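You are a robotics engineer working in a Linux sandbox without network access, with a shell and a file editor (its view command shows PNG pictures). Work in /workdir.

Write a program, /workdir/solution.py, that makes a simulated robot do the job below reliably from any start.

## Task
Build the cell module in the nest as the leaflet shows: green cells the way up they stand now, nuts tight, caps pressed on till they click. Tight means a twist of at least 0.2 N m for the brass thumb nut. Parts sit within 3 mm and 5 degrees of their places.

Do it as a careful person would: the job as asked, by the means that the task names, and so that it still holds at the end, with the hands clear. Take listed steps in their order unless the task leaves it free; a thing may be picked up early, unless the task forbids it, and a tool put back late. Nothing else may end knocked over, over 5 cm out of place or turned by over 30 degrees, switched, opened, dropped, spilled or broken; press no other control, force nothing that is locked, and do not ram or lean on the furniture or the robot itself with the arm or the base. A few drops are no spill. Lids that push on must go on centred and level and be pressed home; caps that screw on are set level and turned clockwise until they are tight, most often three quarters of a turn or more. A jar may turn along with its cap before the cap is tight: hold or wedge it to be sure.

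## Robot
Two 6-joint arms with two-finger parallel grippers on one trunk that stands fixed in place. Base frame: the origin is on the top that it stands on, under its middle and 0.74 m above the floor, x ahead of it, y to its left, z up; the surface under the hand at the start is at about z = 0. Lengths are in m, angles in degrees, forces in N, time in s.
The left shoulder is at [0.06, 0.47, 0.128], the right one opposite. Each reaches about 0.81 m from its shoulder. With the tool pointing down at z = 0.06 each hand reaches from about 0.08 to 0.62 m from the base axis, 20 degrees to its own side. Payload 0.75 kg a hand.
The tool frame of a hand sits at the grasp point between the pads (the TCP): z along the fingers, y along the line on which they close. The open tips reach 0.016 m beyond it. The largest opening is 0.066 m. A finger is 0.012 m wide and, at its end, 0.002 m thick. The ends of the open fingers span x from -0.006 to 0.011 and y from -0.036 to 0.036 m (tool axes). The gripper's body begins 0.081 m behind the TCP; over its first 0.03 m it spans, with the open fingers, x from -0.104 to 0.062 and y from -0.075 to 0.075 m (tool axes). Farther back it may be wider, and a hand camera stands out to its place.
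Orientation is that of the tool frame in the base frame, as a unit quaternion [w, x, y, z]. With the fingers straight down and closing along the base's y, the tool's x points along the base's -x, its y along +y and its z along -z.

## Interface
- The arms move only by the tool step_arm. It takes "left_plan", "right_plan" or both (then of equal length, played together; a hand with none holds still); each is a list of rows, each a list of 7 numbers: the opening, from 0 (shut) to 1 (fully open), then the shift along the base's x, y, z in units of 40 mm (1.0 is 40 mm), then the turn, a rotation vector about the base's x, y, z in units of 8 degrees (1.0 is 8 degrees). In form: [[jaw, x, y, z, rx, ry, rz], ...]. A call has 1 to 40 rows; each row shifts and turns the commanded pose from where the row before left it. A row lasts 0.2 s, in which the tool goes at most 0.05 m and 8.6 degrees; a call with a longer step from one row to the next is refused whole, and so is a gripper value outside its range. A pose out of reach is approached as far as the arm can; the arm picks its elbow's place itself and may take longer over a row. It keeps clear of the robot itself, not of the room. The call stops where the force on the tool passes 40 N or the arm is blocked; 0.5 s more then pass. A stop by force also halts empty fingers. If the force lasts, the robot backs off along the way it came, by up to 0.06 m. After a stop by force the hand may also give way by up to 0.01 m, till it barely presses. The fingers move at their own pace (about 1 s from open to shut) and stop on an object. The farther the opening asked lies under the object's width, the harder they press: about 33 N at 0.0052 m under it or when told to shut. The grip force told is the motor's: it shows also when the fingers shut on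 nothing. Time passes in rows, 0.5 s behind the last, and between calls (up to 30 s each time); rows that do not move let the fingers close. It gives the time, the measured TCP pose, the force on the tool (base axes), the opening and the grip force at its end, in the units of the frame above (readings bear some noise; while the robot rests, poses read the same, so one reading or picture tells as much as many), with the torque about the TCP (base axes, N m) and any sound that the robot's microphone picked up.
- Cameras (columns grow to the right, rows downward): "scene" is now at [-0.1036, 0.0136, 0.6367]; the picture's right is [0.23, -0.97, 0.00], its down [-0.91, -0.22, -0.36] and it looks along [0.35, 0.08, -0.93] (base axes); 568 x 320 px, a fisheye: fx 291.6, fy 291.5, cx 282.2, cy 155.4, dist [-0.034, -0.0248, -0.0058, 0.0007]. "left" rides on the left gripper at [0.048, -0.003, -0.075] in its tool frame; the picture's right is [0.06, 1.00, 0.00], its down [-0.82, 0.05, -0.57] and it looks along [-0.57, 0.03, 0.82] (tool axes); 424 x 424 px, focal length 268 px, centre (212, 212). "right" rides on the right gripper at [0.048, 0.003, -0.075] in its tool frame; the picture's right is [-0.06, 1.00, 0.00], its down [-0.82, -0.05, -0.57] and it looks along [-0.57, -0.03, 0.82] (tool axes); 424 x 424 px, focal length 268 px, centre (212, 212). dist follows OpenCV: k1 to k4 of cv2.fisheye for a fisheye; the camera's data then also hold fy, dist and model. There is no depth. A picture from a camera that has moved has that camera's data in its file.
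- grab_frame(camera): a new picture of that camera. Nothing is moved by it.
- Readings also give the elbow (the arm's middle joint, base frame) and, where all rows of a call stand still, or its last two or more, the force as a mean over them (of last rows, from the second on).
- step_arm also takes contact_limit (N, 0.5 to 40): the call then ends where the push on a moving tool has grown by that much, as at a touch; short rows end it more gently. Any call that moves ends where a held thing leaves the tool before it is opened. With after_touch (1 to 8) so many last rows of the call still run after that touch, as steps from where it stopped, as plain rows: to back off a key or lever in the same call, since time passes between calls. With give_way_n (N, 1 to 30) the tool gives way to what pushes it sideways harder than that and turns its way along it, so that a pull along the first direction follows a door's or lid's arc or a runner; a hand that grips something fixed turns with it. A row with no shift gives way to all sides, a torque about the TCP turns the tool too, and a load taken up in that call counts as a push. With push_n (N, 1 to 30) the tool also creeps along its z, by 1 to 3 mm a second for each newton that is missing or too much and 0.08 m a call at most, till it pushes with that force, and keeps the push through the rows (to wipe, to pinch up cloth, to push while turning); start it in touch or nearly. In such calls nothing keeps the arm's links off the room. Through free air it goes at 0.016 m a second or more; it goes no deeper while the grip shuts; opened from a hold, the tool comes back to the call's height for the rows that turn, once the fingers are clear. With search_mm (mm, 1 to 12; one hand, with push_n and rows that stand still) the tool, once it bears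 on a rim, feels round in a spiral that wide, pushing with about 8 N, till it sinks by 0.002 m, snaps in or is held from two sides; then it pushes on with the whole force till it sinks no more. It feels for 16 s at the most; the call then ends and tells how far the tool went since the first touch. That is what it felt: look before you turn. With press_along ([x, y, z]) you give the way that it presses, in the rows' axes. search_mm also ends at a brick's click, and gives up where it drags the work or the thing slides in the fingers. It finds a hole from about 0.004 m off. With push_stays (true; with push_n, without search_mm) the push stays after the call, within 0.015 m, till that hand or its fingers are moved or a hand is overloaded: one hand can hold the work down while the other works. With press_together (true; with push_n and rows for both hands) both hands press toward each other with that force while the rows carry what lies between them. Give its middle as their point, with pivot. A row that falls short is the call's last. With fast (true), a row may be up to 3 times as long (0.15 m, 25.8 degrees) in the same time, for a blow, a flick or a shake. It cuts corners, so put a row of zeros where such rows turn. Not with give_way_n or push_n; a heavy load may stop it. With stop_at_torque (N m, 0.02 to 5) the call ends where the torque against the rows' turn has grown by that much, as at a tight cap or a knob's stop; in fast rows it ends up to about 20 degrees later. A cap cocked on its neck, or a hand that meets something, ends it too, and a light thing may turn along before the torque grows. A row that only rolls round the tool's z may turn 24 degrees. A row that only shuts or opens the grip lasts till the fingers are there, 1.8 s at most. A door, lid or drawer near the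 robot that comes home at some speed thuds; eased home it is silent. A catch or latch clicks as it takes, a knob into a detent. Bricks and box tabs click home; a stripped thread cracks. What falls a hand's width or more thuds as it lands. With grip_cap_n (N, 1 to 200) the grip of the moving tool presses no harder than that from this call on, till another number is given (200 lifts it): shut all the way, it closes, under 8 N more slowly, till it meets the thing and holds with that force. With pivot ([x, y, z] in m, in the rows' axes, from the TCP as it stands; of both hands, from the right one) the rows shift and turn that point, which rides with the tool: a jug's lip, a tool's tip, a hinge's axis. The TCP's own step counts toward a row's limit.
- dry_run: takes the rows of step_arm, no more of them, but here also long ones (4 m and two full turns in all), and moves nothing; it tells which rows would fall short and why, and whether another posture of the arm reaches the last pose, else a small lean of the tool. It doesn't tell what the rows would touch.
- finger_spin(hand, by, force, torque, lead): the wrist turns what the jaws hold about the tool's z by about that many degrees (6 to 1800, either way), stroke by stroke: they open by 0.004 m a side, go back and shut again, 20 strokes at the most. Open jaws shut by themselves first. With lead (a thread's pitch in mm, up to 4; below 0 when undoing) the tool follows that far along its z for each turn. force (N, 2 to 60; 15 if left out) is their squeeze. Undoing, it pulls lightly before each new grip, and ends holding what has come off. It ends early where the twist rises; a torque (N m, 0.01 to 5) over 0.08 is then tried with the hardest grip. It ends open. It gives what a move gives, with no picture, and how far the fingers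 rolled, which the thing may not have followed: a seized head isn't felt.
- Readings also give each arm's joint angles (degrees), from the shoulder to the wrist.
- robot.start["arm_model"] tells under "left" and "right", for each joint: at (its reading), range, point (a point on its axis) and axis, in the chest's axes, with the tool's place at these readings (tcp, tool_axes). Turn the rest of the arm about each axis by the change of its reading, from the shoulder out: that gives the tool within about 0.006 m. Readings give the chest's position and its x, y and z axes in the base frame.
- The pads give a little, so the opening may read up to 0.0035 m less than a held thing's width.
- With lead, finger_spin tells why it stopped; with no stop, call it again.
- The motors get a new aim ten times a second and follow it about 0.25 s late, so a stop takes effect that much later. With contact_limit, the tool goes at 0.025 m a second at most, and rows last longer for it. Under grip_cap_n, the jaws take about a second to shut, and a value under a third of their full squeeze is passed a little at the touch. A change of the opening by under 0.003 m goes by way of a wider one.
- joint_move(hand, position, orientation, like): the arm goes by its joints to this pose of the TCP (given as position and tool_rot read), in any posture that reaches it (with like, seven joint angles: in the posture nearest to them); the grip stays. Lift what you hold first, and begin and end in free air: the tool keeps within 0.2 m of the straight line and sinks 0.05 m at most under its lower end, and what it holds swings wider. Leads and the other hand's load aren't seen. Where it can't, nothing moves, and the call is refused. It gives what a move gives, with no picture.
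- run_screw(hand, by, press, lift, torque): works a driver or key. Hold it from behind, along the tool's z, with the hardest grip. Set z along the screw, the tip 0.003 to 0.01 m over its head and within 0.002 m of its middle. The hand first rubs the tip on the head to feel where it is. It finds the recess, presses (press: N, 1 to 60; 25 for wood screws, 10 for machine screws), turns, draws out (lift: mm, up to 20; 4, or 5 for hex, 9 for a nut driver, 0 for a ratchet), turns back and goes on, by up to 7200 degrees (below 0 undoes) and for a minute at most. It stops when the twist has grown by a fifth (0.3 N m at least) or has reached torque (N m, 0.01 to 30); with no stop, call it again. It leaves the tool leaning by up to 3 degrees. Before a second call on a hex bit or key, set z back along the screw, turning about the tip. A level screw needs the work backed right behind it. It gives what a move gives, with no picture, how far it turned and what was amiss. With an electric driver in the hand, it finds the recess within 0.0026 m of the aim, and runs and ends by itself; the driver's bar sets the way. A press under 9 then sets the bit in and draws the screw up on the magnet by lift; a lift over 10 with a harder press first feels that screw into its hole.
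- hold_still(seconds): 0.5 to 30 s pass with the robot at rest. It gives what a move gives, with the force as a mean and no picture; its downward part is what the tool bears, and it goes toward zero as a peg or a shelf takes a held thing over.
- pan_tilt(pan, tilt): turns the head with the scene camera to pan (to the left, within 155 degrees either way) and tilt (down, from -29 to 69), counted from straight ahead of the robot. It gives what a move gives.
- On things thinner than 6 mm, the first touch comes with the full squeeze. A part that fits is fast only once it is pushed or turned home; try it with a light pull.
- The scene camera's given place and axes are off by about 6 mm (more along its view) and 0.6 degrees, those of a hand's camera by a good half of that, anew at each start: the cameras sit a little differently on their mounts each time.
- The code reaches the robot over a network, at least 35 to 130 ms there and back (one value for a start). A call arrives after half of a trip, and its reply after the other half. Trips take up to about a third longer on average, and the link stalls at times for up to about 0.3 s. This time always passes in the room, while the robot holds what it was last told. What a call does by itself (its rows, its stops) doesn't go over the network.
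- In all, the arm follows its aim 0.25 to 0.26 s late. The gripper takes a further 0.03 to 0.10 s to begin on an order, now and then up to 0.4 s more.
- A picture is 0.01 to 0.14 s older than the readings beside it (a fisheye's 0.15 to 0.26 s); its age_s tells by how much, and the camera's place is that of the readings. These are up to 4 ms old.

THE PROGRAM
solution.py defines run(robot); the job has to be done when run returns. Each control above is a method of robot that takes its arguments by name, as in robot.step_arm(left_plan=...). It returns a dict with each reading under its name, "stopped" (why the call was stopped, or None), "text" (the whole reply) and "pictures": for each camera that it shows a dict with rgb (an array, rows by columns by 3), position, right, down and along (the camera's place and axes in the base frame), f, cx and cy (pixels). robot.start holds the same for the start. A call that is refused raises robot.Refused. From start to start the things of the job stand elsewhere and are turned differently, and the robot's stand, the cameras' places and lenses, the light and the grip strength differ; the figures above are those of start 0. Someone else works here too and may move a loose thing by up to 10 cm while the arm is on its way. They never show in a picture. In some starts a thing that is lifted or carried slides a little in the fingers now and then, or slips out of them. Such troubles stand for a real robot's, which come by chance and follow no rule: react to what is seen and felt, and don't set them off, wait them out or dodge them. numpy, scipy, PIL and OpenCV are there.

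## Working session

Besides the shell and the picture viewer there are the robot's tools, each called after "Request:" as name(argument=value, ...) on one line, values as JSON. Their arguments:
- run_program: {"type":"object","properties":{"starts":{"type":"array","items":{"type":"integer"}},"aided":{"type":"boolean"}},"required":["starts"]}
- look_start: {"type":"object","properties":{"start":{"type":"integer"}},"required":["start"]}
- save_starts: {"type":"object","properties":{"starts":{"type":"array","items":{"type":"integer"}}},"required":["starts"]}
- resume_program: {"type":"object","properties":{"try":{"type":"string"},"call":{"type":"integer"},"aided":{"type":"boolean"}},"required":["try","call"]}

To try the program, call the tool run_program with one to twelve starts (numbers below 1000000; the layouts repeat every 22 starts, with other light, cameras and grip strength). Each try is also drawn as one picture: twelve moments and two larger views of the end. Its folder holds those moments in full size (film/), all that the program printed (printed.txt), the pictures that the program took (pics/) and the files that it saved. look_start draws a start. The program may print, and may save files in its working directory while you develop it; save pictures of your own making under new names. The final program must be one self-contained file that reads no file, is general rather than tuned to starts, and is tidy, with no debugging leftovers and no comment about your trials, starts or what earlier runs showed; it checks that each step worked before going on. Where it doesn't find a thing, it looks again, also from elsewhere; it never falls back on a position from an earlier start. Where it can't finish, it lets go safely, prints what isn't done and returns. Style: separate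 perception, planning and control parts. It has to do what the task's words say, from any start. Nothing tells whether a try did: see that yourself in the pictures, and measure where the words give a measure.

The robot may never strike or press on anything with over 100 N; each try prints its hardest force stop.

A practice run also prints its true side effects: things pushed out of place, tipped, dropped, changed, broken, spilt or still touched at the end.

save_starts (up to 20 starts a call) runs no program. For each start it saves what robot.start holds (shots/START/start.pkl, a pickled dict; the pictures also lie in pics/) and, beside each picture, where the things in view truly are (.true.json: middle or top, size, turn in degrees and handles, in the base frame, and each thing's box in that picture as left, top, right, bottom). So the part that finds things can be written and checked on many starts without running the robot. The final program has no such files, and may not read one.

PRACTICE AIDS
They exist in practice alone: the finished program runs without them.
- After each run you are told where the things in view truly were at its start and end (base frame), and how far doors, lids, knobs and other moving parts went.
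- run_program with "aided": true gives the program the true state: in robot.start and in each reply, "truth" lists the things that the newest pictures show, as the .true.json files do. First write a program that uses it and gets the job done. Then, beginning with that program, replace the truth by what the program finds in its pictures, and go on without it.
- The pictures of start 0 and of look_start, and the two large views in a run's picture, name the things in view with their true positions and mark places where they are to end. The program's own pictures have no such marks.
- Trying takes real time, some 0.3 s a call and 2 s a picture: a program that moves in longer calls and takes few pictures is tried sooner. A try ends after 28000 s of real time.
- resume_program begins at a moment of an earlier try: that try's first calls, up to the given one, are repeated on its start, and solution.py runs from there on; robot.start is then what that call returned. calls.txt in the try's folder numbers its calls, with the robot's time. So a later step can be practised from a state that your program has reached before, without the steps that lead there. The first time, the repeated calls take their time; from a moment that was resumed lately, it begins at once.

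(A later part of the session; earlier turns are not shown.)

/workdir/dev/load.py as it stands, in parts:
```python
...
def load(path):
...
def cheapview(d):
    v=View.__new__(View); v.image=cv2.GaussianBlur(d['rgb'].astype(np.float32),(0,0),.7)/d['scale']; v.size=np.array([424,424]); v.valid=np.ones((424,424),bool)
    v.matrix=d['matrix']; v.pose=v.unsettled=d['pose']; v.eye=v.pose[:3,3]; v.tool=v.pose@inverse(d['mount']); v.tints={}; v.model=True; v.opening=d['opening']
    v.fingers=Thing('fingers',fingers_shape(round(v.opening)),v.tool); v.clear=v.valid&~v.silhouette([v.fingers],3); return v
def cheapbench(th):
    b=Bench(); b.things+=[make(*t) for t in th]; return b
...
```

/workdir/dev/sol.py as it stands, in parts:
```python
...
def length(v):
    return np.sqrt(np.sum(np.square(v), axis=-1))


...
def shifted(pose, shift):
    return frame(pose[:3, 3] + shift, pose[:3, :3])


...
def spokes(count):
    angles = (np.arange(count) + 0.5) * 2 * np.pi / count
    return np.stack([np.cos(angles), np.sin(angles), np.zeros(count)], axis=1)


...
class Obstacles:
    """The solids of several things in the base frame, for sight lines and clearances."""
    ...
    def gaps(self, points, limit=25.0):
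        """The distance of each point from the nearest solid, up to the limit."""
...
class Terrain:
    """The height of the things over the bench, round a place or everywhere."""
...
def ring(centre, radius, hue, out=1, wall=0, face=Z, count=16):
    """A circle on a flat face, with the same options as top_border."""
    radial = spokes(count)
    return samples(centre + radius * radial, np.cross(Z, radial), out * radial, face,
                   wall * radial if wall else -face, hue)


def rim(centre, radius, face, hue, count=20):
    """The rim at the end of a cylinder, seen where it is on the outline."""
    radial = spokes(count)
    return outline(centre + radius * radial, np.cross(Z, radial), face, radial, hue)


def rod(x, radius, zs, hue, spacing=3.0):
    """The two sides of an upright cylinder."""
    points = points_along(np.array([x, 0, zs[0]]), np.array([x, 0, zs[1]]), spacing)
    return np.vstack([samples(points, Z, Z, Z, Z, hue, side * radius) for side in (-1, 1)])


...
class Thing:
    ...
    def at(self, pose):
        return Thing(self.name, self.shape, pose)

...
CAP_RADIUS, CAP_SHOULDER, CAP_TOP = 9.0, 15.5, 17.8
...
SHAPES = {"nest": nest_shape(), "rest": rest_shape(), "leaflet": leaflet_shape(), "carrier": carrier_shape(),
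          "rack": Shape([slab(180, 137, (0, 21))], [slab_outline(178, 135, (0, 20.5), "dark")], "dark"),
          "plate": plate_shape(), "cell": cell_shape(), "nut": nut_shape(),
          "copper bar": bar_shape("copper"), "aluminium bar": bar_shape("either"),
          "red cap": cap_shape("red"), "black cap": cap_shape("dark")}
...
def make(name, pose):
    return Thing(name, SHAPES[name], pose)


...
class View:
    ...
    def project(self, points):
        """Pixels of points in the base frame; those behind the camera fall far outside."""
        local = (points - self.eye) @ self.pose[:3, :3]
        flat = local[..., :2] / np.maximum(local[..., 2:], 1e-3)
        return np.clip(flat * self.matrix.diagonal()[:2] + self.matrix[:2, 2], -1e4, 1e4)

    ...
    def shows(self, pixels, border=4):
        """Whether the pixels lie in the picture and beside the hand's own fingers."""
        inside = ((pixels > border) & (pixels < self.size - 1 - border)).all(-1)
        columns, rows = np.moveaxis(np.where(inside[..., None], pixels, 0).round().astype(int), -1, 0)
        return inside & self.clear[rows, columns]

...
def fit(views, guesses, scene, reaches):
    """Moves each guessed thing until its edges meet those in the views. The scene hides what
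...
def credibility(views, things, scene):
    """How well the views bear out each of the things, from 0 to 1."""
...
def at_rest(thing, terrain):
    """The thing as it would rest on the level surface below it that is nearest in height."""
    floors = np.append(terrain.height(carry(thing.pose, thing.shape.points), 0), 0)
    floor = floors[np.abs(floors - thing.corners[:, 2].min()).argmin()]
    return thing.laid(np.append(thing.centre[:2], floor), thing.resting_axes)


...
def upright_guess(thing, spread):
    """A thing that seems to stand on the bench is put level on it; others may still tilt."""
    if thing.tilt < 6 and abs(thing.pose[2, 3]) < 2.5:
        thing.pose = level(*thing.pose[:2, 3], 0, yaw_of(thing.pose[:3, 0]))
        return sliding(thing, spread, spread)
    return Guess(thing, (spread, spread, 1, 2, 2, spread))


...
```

```bash
cd /workdir && cat dev/k1.py dev/k2.py dev/k3.py dev/k4.py; cat dev/trace.py
```

```text
from load import *
import re
out=[]; rng=np.random.default_rng(0)
for d in sys.argv[2:]:
    L=open('/workdir/runs/%s/log.txt'%d).read().split('\n'); R=None; seen=0
    for i,l in enumerate(L):
        m=re.match(r'\[(\d+)\]   confirm (.*) (True|False) (\S+)',l)
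        if not m or (d=='034_start14' and int(m[1])>740): continue
        n,name=int(m[1]),m[2]
        if name in('cell','plate','carrier') and float(m[4])>0.45 and rng.random()>(0.05 if name=='cell' else .3): continue
        if any('  set_down' in x for x in L[max(0,i-9):i]) and not any('PLAN' in x for x in L[i-2:i]): continue
        R=R or Run(d); b=R.state(n); v=R.view(n,b); c=b.bench.loose(name)
        pl=[x for x in L[i-2:i] if 'PLAN '+name in x]
        if pl:
            k=[np.array(x.split(),float) for x in re.findall(r'\[([^\]]*)\]',pl[-1])[1:]]; k=k[0:2] if 'final' in pl[-1] else k[2:4]; pose=frame(k[0],turn(k[1]))
        elif c: pose=min(c,key=lambda t:length(v.project(t.centre)-212)).pose
        else: continue
        t=make(name,pose)
        if length(v.eye-t.centre)>330: continue
        th=[(x.name,x.pose) for x in b.bench.things[3:] if x.name!=name or length(x.centre-t.centre)>14]
        out.append((d,n,name,float(m[4]),pose,th,dict(rgb=v.rgb,scale=(cv2.GaussianBlur(v.rgb.astype(np.float32),(0,0),.7)/np.maximum(v.image,1e-6))[212,212],matrix=v.matrix,pose=v.pose,mount=v.model.camera_in_tool(),opening=v.opening)))
pickle.dump(out,open('/workdir/tmp/conf%s.pkl'%sys.argv[1],'wb')); print(len(out))
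from load import *
import sol, collections
np.set_printoptions(precision=2,suppress=True,linewidth=220)
D=pickle.load(open('/workdir/tmp/conf%s.pkl'%sys.argv[1],'rb')); rng=np.random.default_rng(1); res=[]
marks=sol.aluminium_marks
def multi(bench,thing,views):
    others=bench.things
    trials=[thing.at(shifted(thing.pose,o)) for o in (0*X,*5*spokes(4))]+[at_rest(thing,Terrain(others,thing.centre))]
    fit(views,[upright_guess(t,4) for t in trials],others,(12,8,5,3,2,2))
    sol.aluminium_marks=lambda *a:1.0; raw=credibility(views,trials,others); sol.aluminium_marks=marks
    return raw,credibility(views,trials,others),[length(t.centre-trials[0].centre) for t in trials]
for d,n,name,sc,pose,th,vd in D:
    v=cheapview(vd); bench=cheapbench(th); t=make(name,pose); r=multi(bench,t,[v]); neg=[]
    for k in range(3 if name=='aluminium bar' else 1):
        for _ in range(20):
            u=t.at(shifted(pose,np.append(rng.normal(size=2)*(60 if 'bar' in name else 40),0)))
            if length(u.centre-t.centre)>35 and v.shows(v.project(u.centre),60) and Obstacles(bench.things+[t]).gaps(u.corners+5*Z).min()>3:
                neg.append(multi(bench,u,[v])); break
    res.append((d,n,name,sc,t.tilt,r,neg))
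pickle.dump(res,open('/workdir/tmp/confres%s.pkl'%sys.argv[1],'wb'))
import pickle,numpy as np,collections
np.set_printoptions(precision=2,suppress=True,linewidth=220)
res=sum((pickle.load(open('/workdir/tmp/confres%s.pkl'%k,'rb')) for k in 'ab'),[])
for name in sorted({r[2] for r in res}):
    R=[r for r in res if r[2]==name]; neg=[x for r in R for x in r[6]]
    print(name,len(R),'single',np.percentile([r[5][1][0] for r in R],[5,10,25,50]),'multi',np.percentile([r[5][1].max() for r in R],[5,10,25,50]),'neg',len(neg),np.sort([x[1].max() for x in neg])[-4:])
    if name=='aluminium bar': print('   raw',np.sort([r[5][0].max() for r in R])[:14],'neg raw',np.sort([x[0].max() for x in neg])[-8:])
    for r in R:
        s=r[5][1]
        if s.max()>s[0]+0.08: print('    ',r[0],r[1],'tilt %.0f'%r[4],s,np.array(r[5][2]).round(0))
from load import *
np.set_printoptions(precision=2,suppress=True,linewidth=220)
D=[x for k in 'ab' for x in pickle.load(open('/workdir/tmp/conf%s.pkl'%k,'rb')) if x[0]=='034_start14' and x[2]=='red cap']; ims=[]
for d,n,name,sc,pose,th,vd in D[:4]:
    v=cheapview(vd); bench=cheapbench(th); thing=make(name,pose); others=bench.things
    trials=[thing.at(shifted(thing.pose,o)) for o in (0*X,*5*spokes(4))]+[at_rest(thing,Terrain(others,thing.centre))]
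    fit([v],[upright_guess(t,4) for t in trials],others,(12,8,5,3,2,2)); s=credibility([v],trials,others)
    print(n,s,agreement([v],trials,others)[0],[round(t.tilt) for t in trials],trials[-1].pose[:3,3],length(v.eye-thing.centre))
    ims+=[crop(v,thing.centre,22,[trials[k]],280) for k in (s.argmax(),-1)]
cv2.imwrite('/workdir/tmp/m.png',np.vstack([np.hstack(ims[0::2]),np.hstack(ims[1::2])]))
import pickle, time, os, traceback, base64, zlib
np.set_printoptions(precision=2, suppress=True, linewidth=200)
_LOG=open('log.txt','w'); _T0=time.process_time()
def log(*a):
    print('[%d]'%Recorder.n,*a,file=_LOG,flush=True)
class Recorder:
    n=0; truth=[]
    def __init__(s, robot):
        s._r = robot; s.start = robot.start; s.Refused = robot.Refused; s._f = open('rec.pkl', 'wb'); s._put(('start', {}, s._strip(robot.start)))
    def _strip(s,r):
        r=dict(r)
        if 'pictures' in r: r['pictures']={c:{k:v for k,v in p.items() if k!='rgb'} for c,p in r['pictures'].items()}
        return r
    def _put(s, x): pickle.dump(x, s._f); s._f.flush()
    def __getattr__(s, name):
        def f(**kw):
            try: r = getattr(s._r, name)(**kw)
            except s.Refused as e: Recorder.n+=REFUSED_COUNTS; s._put((name, kw, str(e))); log('REFUSED',name,e); raise
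            Recorder.n += 1; s._put((name, kw, s._strip(r))); Recorder.last=r
            if r.get('truth'): Recorder.truth=r['truth']
            if name!='grab_frame':
                head=r['text'].split('clock:')[0].strip(); extra=[l for l in r['text'].split('clock:')[-1].split('\n')[1:] if not l.startswith(('left_','right_','chest','head','left joints','right joints'))]
                if r['stopped'] or head not in('','taken') or extra: log('  >>',name,str(r['stopped'])[:75] if name=='step_arm' and len(extra)==1 and not head and r['stopped'] else (head,extra))
            return r
        return f
REFUSED_COUNTS=0
def state(b):
    th=b.bench.things[len(STANDS):]
    return dict(n=Recorder.n,things=[(t.name,{k:v for k,v in vars(t).items() if k not in('name','shape')}) for t in th],module=[th.index(t) for t in b.bench.module],unsure=[i for i,t in enumerate(th) if t in b.bench.unsure],lost=[(t.name,t.pose) for t in b.bench.lost],heard=b.rig.heard,
        arms=[dict(errors=a.model.errors,mount=a.model.mount,command=a.command,jaw=a.jaw,correction=a.correction,joints=a.joints,opening=a.opening,known=a.trust,load=a.load and (th.index(a.load.thing),a.load.in_hand,a.load.opening)) for a in b.rig.arms])
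def checkpoint(b,tag=''):
    pickle.dump(state(b),open('cp%d.pkl'%Recorder.n,'wb')); log('CHECKPOINT',tag,'cpu %.0f'%(time.process_time()-_T0))
def restore(b,st):
    Recorder.n=st['n']; th=[]
    for n,d in st['things']: t=make(n,d['pose']); vars(t).update(d); th.append(t)
    b.bench.things+=th; m=st['module']; b.bench.module+=[th[k] for k in (m.values() if isinstance(m,dict) else m)]
    b.bench.unsure={th[k] for k in st.get('unsure',[])}; b.bench.lost=[make(*x) for x in st.get('lost',[])]; b.rig.heard=st.get('heard','')
    for a,d in zip(b.rig.arms,st['arms']):
        a.model.errors=d['errors']; a.model.mount=d['mount']; a.command=d['command']; a.jaw=d['jaw']; a.correction=d['correction']; a.trust=0
        if d.get('load'): a.load=Load(th[d['load'][0]],*d['load'][1:])
def bgr(v,g=0.8): return (np.clip(v.image[...,::-1]*0.62,0,1)**g*255).astype(np.uint8)
def snap(tag,v,things,scene=()):
    S=2; im=cv2.resize(bgr(v),None,fx=S,fy=S,interpolation=cv2.INTER_CUBIC)
    c,_=cv2.findContours(cv2.resize((~v.clear).astype(np.uint8),None,fx=S,fy=S,interpolation=cv2.INTER_NEAREST),cv2.RETR_LIST,cv2.CHAIN_APPROX_SIMPLE); cv2.drawContours(im,c,-1,(255,255,0),1)
    if things:
        t,px,n=v.edges_in_sight(edge_table(things,True),Obstacles([*things,*scene])); m,s=v.find_edges(px,n,t[:,HUE].astype(int),2)
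        for p,a,b in zip(px,m,s): cv2.circle(im,tuple(np.round((p+.5)*S-.5).astype(int).tolist()),1,(255,0,255) if abs(a)<1 and b>.02 else (0,0,255),-1)
    cv2.imwrite('o%04d_%s.jpg'%(Recorder.n,tag),im[::-1,::-1] if v.model else im,[cv2.IMWRITE_JPEG_QUALITY,88])
def P(p): return '%s %s'%(p[:3,3].round(1),turn_vector(p[:3,:3]).round(1))

def wrap(cls,name):
    def deco(f):
        orig=getattr(cls,name) if isinstance(cls,type) else cls[name]
        g=lambda *a,**k: f(orig,*a,**k)
        if isinstance(cls,type): setattr(cls,name,g)
        else: cls[name]=g
        return f
    return deco
CUR=dict(goal=None)
@wrap(globals(),'plan_move')
def _(orig,bench,things,goal,*a,**k):
    m=orig(bench,things,goal,*a,**k)
    if m is None: log('PLAN NONE',things[0].name,[P(t.pose) for t in things])
    else: log('PLAN',m.thing.name,HANDS[m.arm],'cost %.2f'%m.cost,'final' if m.final else 'via '+P(m.end),P(m.start),'lean %.0f %.0f'%tuple(angle_between((p@m.grip)[:3,2],-Z) for p in(m.start,m.end)),'grip',P(m.grip),'open %.0f %.0f'%(m.opening,m.release))
    return m
@wrap(globals(),'like_pose')
def _(orig,*a):
    CUR['goal']=orig(*a); return CUR['goal']
def off(arm): return step_between(CUR['goal'],arm.load.thing.pose) if CUR['goal'] is not None and arm.load else None
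LAST={}
@wrap(Arm,'look')
def _(orig,s):
    LAST['view']=orig(s); return LAST['view']
@wrap(Arm,'read')
def _(orig,s,r):
    s.force=np.array(r[s.hand+'_wrist_force']); return orig(s,r)
@wrap(globals(),'credibility')
def _(orig,views,things,scene):
    sc=orig(views,things,scene); LAST['score']=sc.max()
    for t,x in zip(things,sc): t.score=x
    return sc
@wrap(Handler,'sight')
def _(orig,s,arm):
    g0=arm.load.in_hand; share=orig(s,arm); t=arm.load.thing; v=LAST['view']
    snap('sight',v.between_fingers(),[t,*s.bench.named('nest','rest'),*s.bench.module],[v.fingers,*s.bench.things])
    log('  sight %.2f'%share,'moved',step_between(g0,arm.load.in_hand),'slack',v.slack[:3],'off',off(arm)); return share
@wrap(Handler,'bring')
def _(orig,s,arm,*a,**k):
    r=orig(s,arm,*a,**k); log('    bring',off(arm),arm.force); return r
@wrap(Handler,'set_down')
def _(orig,s,arm,pose,opening):
    CUR['goal']=pose; log('  set_down',P(pose)); return orig(s,arm,pose,opening)
@wrap(Bench,'confirm')
def _(orig,s,t,views):
    p=t.pose; ok=orig(s,t,views); snap('confirm',views[-1],[t],s.things); log('  confirm',t.name,ok,'%.2f'%t.score,step_between(p,t.pose)); return ok
@wrap(Bench,'find_over')
def _(orig,s,t,goal,hi,views,hiding=()):
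    sc=orig(s,t,goal,hi,views,hiding); snap('over',views[-1],[t],[*s.things,*hiding]); m=t.corners-t.at(like_pose(t,goal,t.pose)).corners
    log('  over',t.name,'%.2f'%sc,step_between(goal,t.pose),'side %.1f up %.1f ptp %.1f'%(length(m[:,:2]).max(),m[:,2].mean(),np.ptp(m[:,2])),'slack',views[-1].slack[:3]); return sc
@wrap(Bench,'tell_ends')
def _(orig,s,t,views):
    m=end_marks(views,t,s.without(t)); r=orig(s,t,views); log('  ENDS',t.name,*m,'turned' if r else '','unsure' if t in s.unsure else '',P(t.pose)); return r
@wrap(Bench,'forget')
def _(orig,s,t):
    log('  FORGET',t.name,P(t.pose)); return orig(s,t)
@wrap(Bench,'add')
def _(orig,s,t):
    if Recorder.n>90 or t.tilt>15: log('  found',t.name,'%.2f'%getattr(t,'score',-1),P(t.pose),'tilt %.0f'%t.tilt)
    return orig(s,t)
@wrap(Arm,'roll')
def _(orig,s,a,stride,**k):
    q=s.rolled; r=orig(s,a,stride,**k)
    if a>0: log('    rolled %.1f to %.1f twist %.2f'%(s.rolled-q,s.rolled,s.twist),'%.1f'%s.opening,s.force)
    return r
@wrap(Arm,'set_fingers')
def _(orig,s,o):
    r=orig(s,o)
    if o==0: log('    shut %.1f'%s.opening,s.force)
    return r
@wrap(Scout,'look_everywhere')
def _(orig,s):
    log('EVERYWHERE',s.bench.missing()); orig(s); log('  missing',s.bench.missing())
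@wrap(Setback,'__init__')
def _(orig,s,*a):
    log('SETBACK',a[0]); orig(s,*a)
@wrap(Builder,'step')
def _(orig,s,seat):
    if len(s.bench.module)>=UPTO or Recorder.n>MAXCALLS: raise KeyboardInterrupt
    checkpoint(s,'%d %s t=%.0f'%(len(s.bench.module),seat.name,Recorder.last.get('clock',0) if hasattr(Recorder,'last') else 0))
    try: return orig(s,seat)
    except Setback: raise
    except Exception: log(traceback.format_exc()); print(traceback.format_exc()[-600:]); raise
@wrap(Builder,'__init__')
def _(orig,s,robot):
    if robot.start['clock']>1:
        eye=dict(position=[0,0,0],right=[1,0,0],down=[0,1,0],along=[0,0,1]); robot.start={**robot.start,'pictures':{h:eye for h in HANDS}}
    orig(s,robot); LAST['builder']=s
    if robot.start['clock']>1:
        j=np.concatenate([np.delete(robot.start[h+'_joint angles'],2) for h in HANDS])
        restore(s,min(STATES,key=lambda st:np.abs(np.concatenate([a['joints'] for a in st['arms']])-j).sum())); s.scout.survey=lambda pose:None
UPTO=99; MAXCALLS=2200
_run=run
def run(robot):
    try: _run(Recorder(robot))
    except KeyboardInterrupt: print('cut short at',len(LAST['builder'].bench.module))
    except Exception: log(traceback.format_exc()); print(traceback.format_exc()[-600:])
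    checkpoint(LAST['builder'],'end')
```

```bash
cd /workdir && cat dev/load.py | head -70; cat > dev/k5.py <<'E'
from load import *
import sol
np.set_printoptions(precision=2,suppress=True,linewidth=220)
D=[x for k in 'ab' for x in pickle.load(open('/workdir/tmp/conf%s.pkl'%k,'rb')) if x[2]=='red cap']
def contour(hue,count): return [rim(0*Z,CAP_RADIUS,-Z,hue,count),rim(CAP_SHOULDER*Z,CAP_RADIUS,Z,hue,count),rod(0,CAP_RADIUS,(1,CAP_SHOULDER-1),hue,2.0)]
top=ring(CAP_TOP*Z,6.8,'any',count=20)
V={'any':[*contour('any',28),top],'red':[*contour('red',28)],'red+top':[*contour('red',28),top],'both':[*contour('red',28),*contour('any',28),top]}
for d,n,name,sc,pose,th,vd in D:
    v=cheapview(vd); bench=cheapbench(th); others=bench.things; row=[]
    for key,det in V.items():
        SHAPES[name].details=np.vstack(det); thing=make(name,pose)
        trials=[thing.at(shifted(thing.pose,o)) for o in (0*X,*5*spokes(4))]+[at_rest(thing,Terrain(others,thing.centre))]
        fit([v],[upright_guess(t,4) for t in trials],others,(12,8,5,3,2,2)); s=credibility([v],trials,others); b=trials[s.argmax()]
        row.append('%s %.2f/%.2f %s'%(key,s[0],s.max(),(b.centre-thing.centre)[:2].round(1)))
    print(d[:3]+d[9:],n,'t%.0f'%thing.tilt,' | '.join(row))
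E
cd dev && python k5.py
```

```text
from dbg import *
import glob
def records(path):
    out=[]
    with open(path+'/rec.pkl','rb') as f:
        while True:
            try: n,k,r=pickle.load(f)
            except EOFError: break
            if isinstance(r,dict):
                for p in r.get('pictures',{}).values(): p['rgb']=cv2.imdecode(np.frombuffer(p.pop('png'),np.uint8),1)
            out.append((n,k,r))
    return out
class Dummy: pass
def survey_dir(s): return glob.glob('/workdir/runs/00[89]_start%d'%s)[0]
def load(path):
    if isinstance(path,int): path=survey_dir(path)
    rec=records(path); d=Dummy(); d.start=rec[0][2]; rig=Rig(d); views=[]; truth=[]
    for n,k,r in rec:
        if not isinstance(r,dict): continue
        for t in r.get('truth') or []:
            truth=[u for u in truth if not(u['name']==t['name'] and ('green' not in t['name'] or np.hypot(*np.subtract(u['centre'],t['centre'])[:2])<0.008))]+[t]
        if n=='grab_frame':
            c=k['camera']; p=r['pictures'][c]
            if c=='scene': v=View(p,rig.bodies())
            else: a=rig.arms[HANDS.index(c)]; v=View(p,rig.bodies(a),a.model,a.joints,a.opening)
            v.cam=c; v.rgb=p['rgb']; v.arm_joints={h:a.joints for h,a in zip(HANDS,rig.arms)}; views.append(v)
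        elif 'clock' in r:
            for a in rig.arms: a.read(r)
    return rig,views,truth
def loadcal(s):
    rig,views,truth=load(s)
    fx,err=pickle.load(open('/workdir/tmp/cal%d.pkl'%s,'rb'))
    for h,a in zip(HANDS,rig.arms): a.model.errors=err[h]
    for v in views: v.update()
    return rig,views,truth,{k:make(k,p) for k,p in fx.items()}
def quickcal(rig,views,fx):
    things=list(fx.values()); rest=fx['rest']; alld=[]
    for hand,arm in zip(HANDS,rig.arms):
        hv=[v for v in views[:21] if v.cam==hand]
        order=[v for v in hv if len(v.edges_in_sight(edge_table([rest]),Obstacles([]))[1])>25]
        adjust(order,[sliding(rest,.1,.1)],[],(60,50,40,30,20,15,10,7,5,3),models=[arm.model]); alld+=order
    r=adjust(alld,[sliding(t,5,1) for t in things],things,(4,3,3,2,2),models=[a.model for a in rig.arms])
    for v in views: v.update()
    return r
def onplane(v,o,a,b,ar,br,S=4,grid=10,g=0.6,lab=20):
    """picture on plane o+a*u+b*w, u in ar (to the right), w in br (downwards)"""
    n,m=int((ar[1]-ar[0])*S),int((br[1]-br[0])*S); o2=o+a*ar[0]+b*br[0]
    H=v.matrix@inverse(v.pose)[:3]@np.array([[*a/S,0],[*b/S,0],[*o2,1]]).T
    im=cv2.warpPerspective(bgr(v,g),H,(n,m),flags=cv2.INTER_CUBIC|cv2.WARP_INVERSE_MAP); ov=im.copy()
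    for u in range(int(np.ceil(ar[0]/grid)*grid),int(ar[1]),grid):
        x=int(round((u-ar[0])*S)); cv2.line(ov,(x,0),(x,m),(0,255,255) if u else (0,0,255),1)
        if u%lab==0: cv2.putText(im,str(u),(x+1,m-3),0,.35,(0,0,255),1)
    for w in range(int(np.ceil(br[0]/grid)*grid),int(br[1]),grid):
        y=int(round((w-br[0])*S)); cv2.line(ov,(0,y),(n,y),(0,255,255) if w else (0,0,255),1)
        if w%lab==0: cv2.putText(im,str(w),(1,y-1),0,.35,(0,0,255),1)
    return cv2.addWeighted(im,.75,ov,.25,0)
def loadbench(s):
    th,err=pickle.load(open('/workdir/tmp/found%d.pkl'%s,'rb')); b=Bench(); b.things+=[make(n,p) for n,p in th]
    models=[ArmModel(h) for h in HANDS]
    for m,e in zip(models,err): m.errors=e
    return b,models
class Run:
    def __init__(s,name):
        s.dir='/workdir/runs/'+name; s.rec=[]
        with open(s.dir+'/rec.pkl','rb') as f:
            while True:
                try: s.rec.append(pickle.load(f))
                except EOFError: break
        s.rec=[r for r in s.rec if isinstance(r[2],dict)]
        s.cps=sorted(int(os.path.basename(f)[2:-4]) for f in glob.glob(s.dir+'/cp*.pkl'))
02632 709 t0 any 0.64/0.64 [-0.3  0.7] | red 0.55/0.56 [0.1 0.3] | red+top 0.63/0.64 [-0.3  0.7] | both 0.68/0.68 [-0.1  0.6]
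02632 711 t0 any 0.52/0.52 [-1.5  0.4] | red 0.54/0.57 [-0.6 -0.1] | red+top 0.59/0.59 [-1.4  0.4] | both 0.55/0.56 [-1.7  0.7]
02720 614 t0 any 0.79/0.79 [ 0.2 -0.1] | red 0.75/0.77 [ 0.3 -0.1] | red+top 0.82/0.82 [ 0.2 -0.2] | both 0.85/0.85 [ 0.2 -0.1]
02720 616 t0 any 0.66/0.66 [0.1 0.2] | red 0.67/0.71 [ 0. -0.] | red+top 0.66/0.66 [-0.  0.] | both 0.72/0.77 [-0.   0.1]
02748 808 t0 any 0.84/0.84 [-0.   0.6] | red 0.74/0.75 [-0.   0.7] | red+top 0.82/0.82 [-0.1  0.6] | both 0.87/0.88 [-0.   0.6]
02748 810 t0 any 0.82/0.82 [-0.  -0.1] | red 0.64/0.70 [ 0.1 -0. ] | red+top 0.77/0.77 [-0.1 -0.1] | both 0.85/0.85 [ 0. -0.]
02761 694 t0 any 0.84/0.84 [0.3 0.3] | red 0.75/0.75 [0.4 0.4] | red+top 0.81/0.82 [0.3 0.2] | both 0.87/0.87 [0.3 0.3]
02761 696 t0 any 0.66/0.66 [-0.2  0.1] | red 0.62/0.69 [-0.2 -0. ] | red+top 0.64/0.68 [-0.2  0.2] | both 0.69/0.69 [-0.1  0.2]
02828 730 t0 any 0.69/0.70 [-0.1  0. ] | red 0.72/0.77 [ 0.3 -0.1] | red+top 0.67/0.68 [-0. -0.] | both 0.77/0.77 [ 0.2 -0. ]
02828 732 t0 any 0.71/0.73 [-0.3  0.1] | red 0.73/0.73 [-0.  -0.1] | red+top 0.69/0.72 [-0.3  0.1] | both 0.76/0.79 [-0.2  0. ]
02857 721 t0 any 0.84/0.84 [-0.2 -0. ] | red 0.73/0.76 [-0.2 -0. ] | red+top 0.80/0.82 [-0.2  0. ] | both 0.87/0.88 [-0.2 -0. ]
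02857 723 t0 any 0.61/0.61 [0.2 0.1] | red 0.64/0.64 [-0.1  0.1] | red+top 0.61/0.61 [0.3 0.2] | both 0.68/0.68 [0.3 0.2]
02922 626 t0 any 0.74/0.74 [ 0.2 -0.1] | red 0.65/0.65 [ 0.2 -0.1] | red+top 0.67/0.67 [ 0.3 -0.1] | both 0.77/0.77 [ 0.2 -0.1]
02922 628 t0 any 0.64/0.64 [-0.3 -0. ] | red 0.67/0.70 [-0.3 -0. ] | red+top 0.61/0.61 [-0.3  0. ] | both 0.71/0.71 [-0.4  0. ]
02962 716 t0 any 0.64/0.64 [-0.5  0.4] | red 0.53/0.57 [-0.1 -0.1] | red+top 0.63/0.63 [-0.5  0.4] | both 0.64/0.66 [-0.7  0.3]
02962 718 t0 any 0.64/0.64 [-0.1 -0.1] | red 0.61/0.61 [ 0.7 -0.6] | red+top 0.63/0.63 [-0.  -0.1] | both 0.64/0.64 [ 0.  -0.1]
03230 607 t0 any 0.80/0.80 [-0.1 -0.1] | red 0.78/0.78 [-0.1 -0.2] | red+top 0.79/0.79 [-0.1 -0.1] | both 0.86/0.86 [-0.1 -0.1]
03230 610 t0 any 0.60/0.60 [-0.5 -0.1] | red 0.66/0.66 [-0.4 -0.1] | red+top 0.60/0.60 [-0.5 -0.1] | both 0.68/0.68 [-0.5 -0.1]
03233 717 t0 any 0.78/0.78 [0.6 0.4] | red 0.70/0.71 [0.7 0.3] | red+top 0.73/0.73 [0.6 0.3] | both 0.81/0.81 [0.6 0.3]
03233 719 t0 any 0.79/0.79 [-0.3 -0.4] | red 0.61/0.69 [-0.3 -0.4] | red+top 0.74/0.74 [-0.4 -0.5] | both 0.82/0.82 [-0.3 -0.3]
03334 686 t0 any 0.82/0.82 [-0.1  1. ] | red 0.74/0.74 [-0.1  0.9] | red+top 0.79/0.79 [-0.1  0.9] | both 0.86/0.86 [-0.1  0.9]
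03334 688 t0 any 0.68/0.68 [-0.2 -0.2] | red 0.68/0.71 [-0.3 -0.2] | red+top 0.63/0.63 [-0.1 -0.3] | both 0.73/0.73 [-0.2 -0.2]
03359 696 t1 any 0.73/0.73 [-0.3  0.3] | red 0.77/0.77 [-0.   0.1] | red+top 0.78/0.83 [-0.2  0.2] | both 0.83/0.83 [-0.3  0.2]
03359 698 t0 any 0.76/0.78 [ 0.3 -0.3] | red 0.78/0.79 [ 0.4 -0.1] | red+top 0.81/0.82 [ 0.4 -0.2] | both 0.86/0.87 [ 0.2 -0.5]
03413 668 t0 any 0.81/0.81 [-0.3 -0.4] | red 0.75/0.75 [-0.2 -0.2] | red+top 0.79/0.80 [-0.3 -0.3] | both 0.86/0.86 [-0.2 -0.3]
03413 670 t0 any 0.59/0.60 [-0.2 -0.4] | red 0.61/0.70 [-0.2 -0.1] | red+top 0.61/0.61 [-0.1 -0.3] | both 0.65/0.66 [-0.1 -0.2]
03417 776 t0 any 0.76/0.77 [-0.6 -0.5] | red 0.71/0.72 [-0.6 -0.4] | red+top 0.73/0.73 [-0.5 -0.5] | both 0.81/0.82 [-0.7 -0.5]
03417 778 t0 any 0.56/0.56 [ 0.1 -0.5] | red 0.55/0.55 [0.3 0. ] | red+top 0.56/0.56 [ 0.1 -0.4] | both 0.58/0.58 [ 0.  -0.8]
03485 765 t1 any 0.80/0.80 [ 0.4 -0.3] | red 0.77/0.77 [ 0.5 -0.3] | red+top 0.81/0.82 [ 0.4 -0.4] | both 0.87/0.87 [ 0.3 -0.3]
03485 767 t1 any 0.83/0.83 [-0.3  0.5] | red 0.79/0.79 [-0.2  0.6] | red+top 0.83/0.83 [-0.2  0.5] | both 0.88/0.88 [-0.2  0.5]
02637 651 t1 any 0.71/0.71 [-0.3  0.1] | red 0.78/0.78 [-0.1  0.2] | red+top 0.76/0.76 [-0.2  0.1] | both 0.82/0.83 [-0.5  0.1]
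02641 690 t2 any 0.63/0.75 [0.6 0.1] | red 0.62/0.76 [0.6 0.1] | red+top 0.63/0.74 [0.6 0.1] | both 0.80/0.83 [0.6 0. ]
02641 692 t1 any 0.66/0.74 [-0.5 -0.3] | red 0.68/0.77 [-0.6 -0.3] | red+top 0.67/0.74 [-0.5 -0.3] | both 0.76/0.84 [-0.7 -0.3]
02721 611 t0 any 0.76/0.76 [0.1 0.2] | red 0.74/0.75 [0.  0.2] | red+top 0.71/0.71 [0.  0.2] | both 0.80/0.82 [0.1 0.1]
02721 613 t0 any 0.72/0.72 [ 0.  -0.2] | red 0.71/0.71 [ 0.1 -0.1] | red+top 0.70/0.70 [ 0.  -0.2] | both 0.79/0.79 [ 0.  -0.2]
02751 683 t0 any 0.84/0.84 [0.6 0.3] | red 0.76/0.77 [0.6 0.2] | red+top 0.83/0.83 [0.6 0.2] | both 0.89/0.89 [0.6 0.3]
02751 685 t0 any 0.79/0.79 [-0.3 -0.1] | red 0.76/0.76 [-0.1  0.1] | red+top 0.78/0.78 [-0.3 -0.1] | both 0.85/0.85 [-0.2 -0.1]
02824 677 t0 any 0.73/0.75 [ 0.3 -0.2] | red 0.73/0.75 [ 0.3 -0.2] | red+top 0.72/0.72 [ 0.3 -0.3] | both 0.80/0.81 [ 0.3 -0.2]
02824 679 t0 any 0.74/0.74 [0.2 0.4] | red 0.73/0.74 [0.2 0.5] | red+top 0.71/0.71 [0.2 0.5] | both 0.81/0.81 [0.2 0.5]
02840 978 t0 any 0.74/0.74 [-0. -0.] | red 0.76/0.76 [ 0.1 -0.1] | red+top 0.77/0.77 [ 0.1 -0.1] | both 0.81/0.81 [ 0. -0.]
02840 980 t0 any 0.69/0.73 [-0.  -0.2] | red 0.75/0.75 [ 0.1 -0.3] | red+top 0.72/0.74 [ 0.  -0.1] | both 0.78/0.80 [ 0.  -0.2]
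02858 683 t38 any 0.58/0.58 [0.1 0.3] | red 0.73/0.73 [0.1 0.3] | red+top 0.57/0.57 [0.1 0.3] | both 0.68/0.68 [0.1 0.3]
02858 686 t141 any 0.67/0.67 [-1.7 -0.2] | red 0.47/0.53 [-3.3 -0.3] | red+top 0.47/0.53 [-3.3 -0.3] | both 0.67/0.69 [-1.9 -0.2]
02858 703 t89 any 0.68/0.70 [ 0.4 -0.6] | red 0.74/0.75 [ 0.4 -0.4] | red+top 0.74/0.75 [ 0.4 -0.4] | both 0.80/0.80 [ 0.4 -0.4]
02858 720 t89 any 0.78/0.78 [-0.6  1.5] | red 0.60/0.60 [-0.9  1.7] | red+top 0.68/0.68 [-0.4  1.2] | both 0.80/0.81 [-0.5  1.3]
02925 785 t0 any 0.83/0.83 [0.6 0.2] | red 0.77/0.77 [0.6 0.2] | red+top 0.84/0.84 [0.5 0.2] | both 0.89/0.89 [0.6 0.2]
02925 787 t0 any 0.82/0.82 [-0.2 -0. ] | red 0.77/0.77 [-0.1  0.1] | red+top 0.82/0.82 [-0.2  0. ] | both 0.88/0.88 [-0.2  0.1]
02954 652 t0 any 0.74/0.75 [ 0.6 -0.4] | red 0.78/0.78 [ 0.7 -0.9] | red+top 0.71/0.72 [ 0.6 -0.5] | both 0.80/0.80 [ 0.6 -0.6]
02954 654 t0 any 0.63/0.63 [-0.4  0.6] | red 0.71/0.75 [0.  0.3] | red+top 0.63/0.64 [-0.2  0.5] | both 0.74/0.75 [0.  0.4]
03223 677 t0 any 0.79/0.79 [ 0.3 -0.3] | red 0.73/0.74 [ 0.3 -0.3] | red+top 0.77/0.78 [ 0.3 -0.3] | both 0.84/0.84 [ 0.3 -0.3]
03223 679 t0 any 0.70/0.70 [0.2 0.3] | red 0.69/0.71 [0.2 0.1] | red+top 0.69/0.70 [0.2 0.1] | both 0.76/0.76 [0.2 0.2]
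03231 618 t0 any 0.73/0.73 [ 0.8 -0.3] | red 0.68/0.69 [ 0.9 -0.1] | red+top 0.76/0.76 [ 0.8 -0.2] | both 0.79/0.79 [ 0.9 -0.2]
03231 620 t0 any 0.75/0.75 [-0.1  0.3] | red 0.68/0.69 [-0.1  0.4] | red+top 0.77/0.77 [-0.1  0.3] | both 0.81/0.81 [-0.   0.3]
03338 669 t0 any 0.80/0.80 [0.2 0.4] | red 0.74/0.74 [0.2 0.4] | red+top 0.78/0.79 [0.2 0.3] | both 0.85/0.85 [0.2 0.4]
03338 672 t0 any 0.81/0.81 [-0.1 -0.7] | red 0.78/0.78 [-0.1 -0.8] | red+top 0.80/0.80 [-0.1 -0.8] | both 0.86/0.86 [-0.1 -0.7]
03371 603 t0 any 0.83/0.83 [ 0.4 -0. ] | red 0.74/0.74 [ 0.5 -0. ] | red+top 0.79/0.80 [ 0.4 -0. ] | both 0.86/0.86 [ 0.4 -0. ]
03371 605 t0 any 0.80/0.80 [-0.3 -0. ] | red 0.75/0.76 [-0.2 -0. ] | red+top 0.78/0.78 [-0.3 -0.1] | both 0.85/0.85 [-0.2 -0. ]
03414 658 t40 any 0.31/0.32 [-2.1  0. ] | red 0.31/0.68 [-5.3 -0.7] | red+top 0.29/0.40 [-3.9 -1.3] | both 0.21/0.24 [-2.2  0. ]
03414 660 t40 any 0.26/0.26 [-0.1  0.2] | red 0.27/0.27 [-0.4  0.1] | red+top 0.23/0.25 [-5.1 -2.7] | both 0.28/0.33 [-5.1 -2.8]
03414 679 t0 any 0.23/0.33 [ 3.2 -3.3] | red 0.78/0.78 [ 4.3 -1.2] | red+top 0.25/0.60 [ 4.3 -1.1] | both 0.17/0.73 [ 4.4 -1.1]
03414 733 t0 any 0.58/0.58 [0.3 0. ] | red 0.78/0.78 [ 0.1 -0. ] | red+top 0.59/0.59 [0.1 0. ] | both 0.73/0.73 [0.2 0. ]
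0344 744 t0 any 0.74/0.74 [-0.1  0.6] | red 0.72/0.74 [-0.   0.6] | red+top 0.72/0.73 [-0.1  0.6] | both 0.81/0.82 [-0.1  0.6]
0344 746 t0 any 0.75/0.75 [-0.  -0.2] | red 0.62/0.66 [-0.1 -0.2] | red+top 0.70/0.70 [-0.  -0.2] | both 0.78/0.78 [-0.1 -0.1]
```

```bash
cd /workdir && cat > dev/k6.py <<'E'
from load import *
import sol
np.set_printoptions(precision=2,suppress=True,linewidth=220)
D=[x for x in pickle.load(open('/workdir/tmp/conf%s.pkl'%sys.argv[1],'rb'))]
sol.aluminium_marks=lambda *a:1.0; sol.plate_marks=lambda *a:1.0
rng=np.random.default_rng(1)
def conf(v,thing,others,rough):
    trials=[thing.at(shifted(thing.pose,o)) for o in (0*X,*5*spokes(4))]+[at_rest(thing,Terrain(others,thing.centre))]
    g=[upright_guess(t,4) for t in trials]
    if rough:
        sol.CLOSE_BY=0; fit([v],g,others,(12,8,5)); sol.CLOSE_BY=215; fit([v],g,others,(3,2,2))
    else: fit([v],g,others,(12,8,5,3,2,2))
    s=credibility([v],trials,others); k=np.argmax(s+0.08*(np.arange(6)==0)); return s[0],s[k],trials[0],trials[k]
res=[]
for d,n,name,sc,pose,th,vd in D:
    v=cheapview(vd); bench=cheapbench(th); others=bench.things; t=make(name,pose)
    a=conf(v,t,others,0); b=conf(v,t,others,1) if name in('cell','carrier','red cap','black cap') else a
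    neg=[]
    for _ in range(20):
        u=t.at(shifted(pose,np.append(rng.normal(size=2)*(60 if 'bar' in name or name in('plate','carrier') else 40),0)))
        if length(u.centre-t.centre)>35 and v.shows(v.project(u.centre),60) and Obstacles(bench.things+[t]).gaps(u.corners+5*Z).min()>3:
            neg=[conf(v,u,others,1)[1]]; break
    res.append((d,n,name,t.tilt,a[0],a[1],b[1],length(a[2].centre-b[3].centre),neg))
pickle.dump(res,open('/workdir/tmp/k6%s.pkl'%sys.argv[1],'wb'))
E
cd dev && (python k6.py a & python k6.py b; wait) && python - <<'E'
import pickle,numpy as np
np.set_printoptions(precision=2,suppress=True,linewidth=220)
res=sum((pickle.load(open('/workdir/tmp/k6%s.pkl'%k,'rb')) for k in 'ab'),[])
for name in sorted({r[2] for r in res}):
    R=[r for r in res if r[2]==name]; neg=[x for r in R for x in r[8]]
    print(name,len(R),'old',np.sort([r[4] for r in R])[:5],'multi',np.sort([r[5] for r in R])[:5],'rough',np.sort([r[6] for r in R])[:5],'neg',len(neg),np.sort(neg)[-3:],'shift',np.percentile([r[7] for r in R],[50,90]))
    for r in R:
        if r[7]>0.8 or r[6]<0.4: print('     ',r[0],r[1],'tilt %.0f old %.2f multi %.2f rough %.2f shift %.1f'%r[3:8])
E
```

```text
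aluminium bar 66 old [0.63 0.64 0.67 0.68 0.69] multi [0.63 0.64 0.67 0.68 0.69] rough [0.63 0.64 0.67 0.68 0.69] neg 57 [0.28 0.3  0.33] shift [0. 0.]
black cap 69 old [0.4  0.44 0.51 0.55 0.55] multi [0.4  0.55 0.55 0.56 0.57] rough [0.4  0.41 0.5  0.55 0.56] neg 68 [0.01 0.02 0.02] shift [0.04 0.17]
      028_start28 675 tilt 90 old 0.59 multi 0.77 rough 0.77 shift 4.6
      034_start17 716 tilt 0 old 0.44 multi 0.57 rough 0.40 shift 1.2
carrier 3 old [0.42 0.55 0.67] multi [0.42 0.55 0.67] rough [0.41 0.55 0.67] neg 2 [0.01 0.01] shift [0.03 0.62]
cell 33 old [0.   0.31 0.6  0.68 0.71] multi [0.   0.47 0.68 0.71 0.72] rough [0.   0.47 0.61 0.68 0.71] neg 30 [0.04 0.16 0.32] shift [0.01 0.15]
      025_start18 145 tilt 91 old 0.60 multi 0.72 rough 0.61 shift 1.0
      025_start26 359 tilt 89 old 0.00 multi 0.00 rough 0.00 shift 1.7
      026_start39 333 tilt 90 old 0.31 multi 0.47 rough 0.47 shift 1.5
copper bar 48 old [0.01 0.06 0.07 0.37 0.52] multi [0.01 0.06 0.51 0.57 0.6 ] rough [0.01 0.06 0.51 0.57 0.6 ] neg 44 [0.02 0.05 0.23] shift [0. 0.]
      025_start15 387 tilt 37 old 0.07 multi 0.51 rough 0.51 shift 7.2
      025_start7 420 tilt 46 old 0.01 multi 0.01 rough 0.01 shift 0.0
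      033_start34 364 tilt 18 old 0.06 multi 0.06 rough 0.06 shift 0.0
      027_start51 399 tilt 52 old 0.52 multi 0.60 rough 0.60 shift 2.5
      027_start51 415 tilt 35 old 0.37 multi 0.57 rough 0.57 shift 5.6
nut 85 old [0.   0.   0.45 0.53 0.54] multi [0.   0.   0.45 0.53 0.54] rough [0.   0.   0.45 0.53 0.54] neg 82 [0. 0. 0.] shift [0. 0.]
      028_start24 525 tilt 0 old 0.00 multi 0.00 rough 0.00 shift 0.0
      029_start54 433 tilt 0 old 0.00 multi 0.00 rough 0.00 shift 0.0
plate 15 old [0.61 0.68 0.68 0.69 0.69] multi [0.61 0.68 0.68 0.69 0.69] rough [0.61 0.68 0.68 0.69 0.69] neg 10 [0. 0. 0.] shift [0. 0.]
red cap 63 old [0.23 0.26 0.31 0.52 0.56] multi [0.26 0.31 0.33 0.52 0.56] rough [0.27 0.37 0.5  0.53 0.57] neg 62 [0.   0.   0.13] shift [0.04 0.46]
      026_start41 690 tilt 2 old 0.63 multi 0.75 rough 0.75 shift 2.4
      026_start41 692 tilt 1 old 0.66 multi 0.66 rough 0.74 shift 1.5
      034_start14 658 tilt 40 old 0.31 multi 0.31 rough 0.37 shift 3.5
      034_start14 660 tilt 40 old 0.26 multi 0.26 rough 0.27 shift 0.1
      034_start14 679 tilt 0 old 0.23 multi 0.33 rough 0.60 shift 3.8
```

```bash
cd /workdir && sed -n 70,110p dev/load.py; cat src/48_seats.py; grep -n "red cap" -A3 runs/034_start85/log.txt | tail -32 | cut -c1-220
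```

```text
        s.cps=sorted(int(os.path.basename(f)[2:-4]) for f in glob.glob(s.dir+'/cp*.pkl'))
        s.base=0 if 'pictures' in s.rec[0][2] and s.rec[0][2]['clock']<0.5 else s.cps[0]
    def state(s,n,after=False):
        k=min(c for c in s.cps if c>=n) if after else max([c for c in s.cps if c<=n],default=s.cps[0])
        st=pickle.load(open(s.dir+'/cp%d.pkl'%k,'rb')); d=Dummy()
        eye=dict(position=[0,0,0],right=[1,0,0],down=[0,1,0],along=[0,0,1])
        d.start={**[r[2] for r in s.rec[:n-s.base+1] if 'clock' in r[2]][-1],'pictures':{h:eye for h in HANDS}}
        b=Builder(d); th=[]
        for nm,dd in st['things']: t=make(nm,dd['pose']); vars(t).update(dd); th.append(t)
        b.bench.things+=th
        b.bench.module={i:th[k] for i,k in st['module'].items()} if isinstance(st['module'],dict) else [th[k] for k in st['module']]
        for a,dd in zip(b.rig.arms,st['arms']): a.model.errors=dd['errors']; a.model.mount=dd['mount']
        return b
    def view(s,n,b=None):
        b=b or s.state(n); name,k,r=s.rec[n-s.base]; c=k['camera']; p=dict(r['pictures'][c])
        last=[r[2] for r in s.rec[:n-s.base+1] if 'clock' in r[2]][-1]
        for a in b.rig.arms: a.read(last)
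        num=sum(1 for r in s.rec[:n-s.base+1] if r[0]=='grab_frame')
        files=sorted((f for f in glob.glob(s.dir+'/pics/*.png') if not os.path.basename(f).startswith('000')),key=lambda f:int(os.path.basename(f).split('_')[0]))
        p['rgb']=cv2.imread(files[num-1])[...,::-1]; assert c in files[num-1]
        if c=='scene': v=View(p,b.rig.bodies())
        else: a=b.rig.arms[HANDS.index(c)]; v=View(p,b.rig.bodies(a),a.model,a.joints,a.opening); v.arm=a
        v.cam=c; v.rgb=p['rgb']; return v
    def grabs(s): return [i+s.base for i,r in enumerate(s.rec) if r[0]=='grab_frame']
import os
def cheapview(d):
    v=View.__new__(View); v.image=cv2.GaussianBlur(d['rgb'].astype(np.float32),(0,0),.7)/d['scale']; v.size=np.array([424,424]); v.valid=np.ones((424,424),bool)
    v.matrix=d['matrix']; v.pose=v.unsettled=d['pose']; v.eye=v.pose[:3,3]; v.tool=v.pose@inverse(d['mount']); v.tints={}; v.model=True; v.opening=d['opening']
    v.fingers=Thing('fingers',fingers_shape(round(v.opening)),v.tool); v.clear=v.valid&~v.silhouette([v.fingers],3); return v
def cheapbench(th):
    b=Bench(); b.things+=[make(*t) for t in th]; return b
def crop(v,c,half,things=(),size=300,scene=()):
    p=v.project(np.array(c,float)); s=max(8,half*v.matrix[0,0]/length(v.eye-c)); k=size/(2*s)
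    M=np.array([[k,0,size/2-k*p[0]],[0,k,size/2-k*p[1]]]); im=cv2.warpAffine(bgr(v),M,(size,size),flags=cv2.INTER_CUBIC)
    if len(things):
        t,px,n=v.edges_in_sight(edge_table(things,length(v.eye-c)<CLOSE_BY),Obstacles([*scene])); m,st=v.find_edges(px,n,t[:,HUE].astype(int),2)
        for q,a,b in zip(px,m,st): cv2.circle(im,tuple(np.round(M@[*q,1]).astype(int).tolist()),1,(255,0,255) if abs(a)<1 and b>.02 else (0,0,255),-1)
    return np.ascontiguousarray(im[::-1,::-1]) if v.model else im
def views_of(r,a,b,st=None):
    st=st or r.state(b); return [r.view(n,st) for n in r.grabs() if a<=n<=b]
# ======================================================================================
# Planning: the module as the leaflet shows it
# ======================================================================================


class Seat:
    """A place in the module: the part's pose in the frame of what bears it, the height above that
    pose at which it first meets something, the height at which it is let go, by how much it may
    stand proud after that, and how far to the side it may seem to be when it is let go."""

    def __init__(self, name, bearer, pose, mouth, release=0.0, proud=4.2, play=7.0):
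        self.name, self.bearer, self.pose = name, bearer, pose
        self.mouth, self.release, self.proud, self.play = mouth, release, proud, play

    def goal(self, bench):
        return bench.named(self.bearer)[0].pose @ self.pose

    def holds(self, bench, thing):
        misses = thing.corners - thing.at(like_pose(thing, self.goal(bench), thing.pose)).corners
        return (thing.name == self.name and length(misses[:, :2]).max() < 4
                and misses[:, 2].mean() < self.proud and np.ptp(misses[:, 2]) < 5)


PLATE_Z, BAR_Z = STUD_SHOULDER, STUD_SHOULDER + PLATE_TOP
BAR_X, NUT_Z, CAP_Z = STUD_X - BAR_STUD_X, BAR_Z + BAR_TOP, BAR_Z + POST_FOOT
SEATS = [Seat("carrier", "nest", level(0, 0, NEST_FLOOR), NEST_TOP - NEST_FLOOR),
         *(Seat("cell", "carrier", level(x, y, POCKET_FLOOR), CARRIER_TOP - POCKET_FLOOR, 15, 6) for x, y in POCKETS),
         Seat("plate", "carrier", level(0, 0, PLATE_Z), STUD_TOP - PLATE_Z),
         Seat("copper bar", "carrier", level(-BAR_X, 0, BAR_Z, 180), STUD_TOP - BAR_Z),
         Seat("aluminium bar", "carrier", level(BAR_X, 0, BAR_Z), STUD_TOP - BAR_Z),
         *(Seat("nut", "carrier", level(x, 0, NUT_Z), STUD_TOP - NUT_Z, 7.5, 12.5, 2) for x in (-STUD_X, STUD_X)),
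         Seat("black cap", "carrier", level(-BAR_X - POST_X, 0, CAP_Z), POST_TOP - POST_FOOT, 0, 4.5),
         Seat("red cap", "carrier", level(BAR_X + POST_X, 0, CAP_Z), POST_TOP - POST_FOOT, 0, 4.5)]


def like_pose(thing, goal, like):
    """The pose that is as good as the goal for a thing, and is turned most like a given one."""
    if thing.name in ROUND:
        upright = turn_onto(like[:3, 2], goal[:3, 2]) @ like[:3, :3]
        return frame(goal[:3, 3], upright)
    return min(likenesses(thing.name, goal), key=lambda pose: length(step_between(pose, like)))


def reaching_over(thing, others, margin=0.0, depth=0.0):
    """Those of the others that reach over a thing, or at most so deep into it."""
    terrain, found = Terrain([thing], thing.centre), []
    for other in others:
        points = carry(other.pose, other.shape.points)
        heights = terrain.height(points, margin)
        if ((heights > 0) & (points[:, 2] > heights - depth)).any():
            found.append(other)
    return found


def topmost(thing, bench):
    """The thing itself or, if others lie on it, the one that has to be taken off first."""
    pile = [thing]
    while above := reaching_over(pile[-1], [other for other in bench.loose() if other not in pile]):
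        pile.append(above[0])
    return pile[-1]


def finished_module(bench):
    carrier = make("carrier", SEATS[0].goal(bench))
    return [carrier, *(make(seat.name, carrier.pose @ seat.pose) for seat in SEATS[1:])]


def hemmed_in(bench, models):
    """The loose parts that would be hard to grip once the module stands in the nest."""
    fixed = bench.without(*bench.loose()) + finished_module(bench)
    return [thing for thing in bench.loose() if thing.name != "carrier"
            and Site(thing.name, likenesses(thing.name, thing.pose), grips_of(thing.name), fixed, models).costs.min() > 5]


def plan_clearing(bench, things, models):
    """A carry that takes the first of the things that can be moved to a free place."""
    moves = (plan_move(bench, [topmost(thing, bench)], None, models, finished_module(bench)) for thing in things)
    return next(filter(None, moves), None)


def plan_for_seat(bench, seat, models):
    """The next carry towards filling a seat. It may clear away what would be hemmed in, or what
    lies in the seat, on the part, or too close beside it."""
    part = make(seat.name, seat.goal(bench))
    blockers = reaching_over(part, bench.loose(), 1.5, 2 * part.shape.centre[2] + 2)
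    wanted = blockers or bench.loose(seat.name)
    ready = [thing for thing in wanted
             if thing.name == seat.name and topmost(thing, bench) is thing and set(blockers) <= {thing}]
    gaps = {thing: Obstacles(wanted).gaps(thing.corners, 40).min() for thing in bench.loose() if thing not in ready}
    goal, neighbours = shifted(part.pose, Z * seat.release), sorted((thing for thing in gaps if gaps[thing] < 40), key=gaps.get)
    return (not bench.module and plan_clearing(bench, hemmed_in(bench, models), models)
            or ready and plan_move(bench, ready, goal, models)
            or plan_clearing(bench, neighbours, models)
            or plan_move(bench, wanted[:1], None if blockers else goal, models))


405:[763] CHECKPOINT 19 red cap t=0 cpu 247
406:[765]   confirm red cap True 0.80 [ 0.46 -0.34  0.69 -0.27 -0.66 -0.05]
407:[765]   ENDS red cap [ 0.   -0.02] [0. 1.]   [310.7 -12.7   6.7] [ 0.6 -0.9 -0.1]
408:[765] PLAN red cap right cost 0.02 final [310.7 -12.7   6.7] [ 0.4 -1.1 29.9] lean 1 0 grip [ 2.5  0.  21. ] [  0. 180.   0.] open 32 32
409:[767]   confirm red cap True 0.83 [-0.16  0.61  0.49  0.44 -0.4   0.01]
410-[772]     shut 17.2 [-3.8 -5.   4. ]
411-[775]   sight 0.91 moved [ 0.18 -0.05  0.3   0.15 -0.46  0.  ] slack [-0.05 -0.68  1.31] off [ 0.22 -0.37 59.93  0.55  0.07  0.05]
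412-[776]     bring [-0.47  0.52 27.66  0.41 -0.07  0.09] [0.4 1.1 5.2]
--
419:[784]   over red cap 0.77 [-0.23 -0.72  1.49  0.43 -0.22  0.  ] side 0.9 up 1.5 ptp 0.2 slack [ 0.03 -0.76  1.52]
420:[784] CHECKPOINT 19 red cap t=0 cpu 250
421-[785] CHECKPOINT end cpu 250
```

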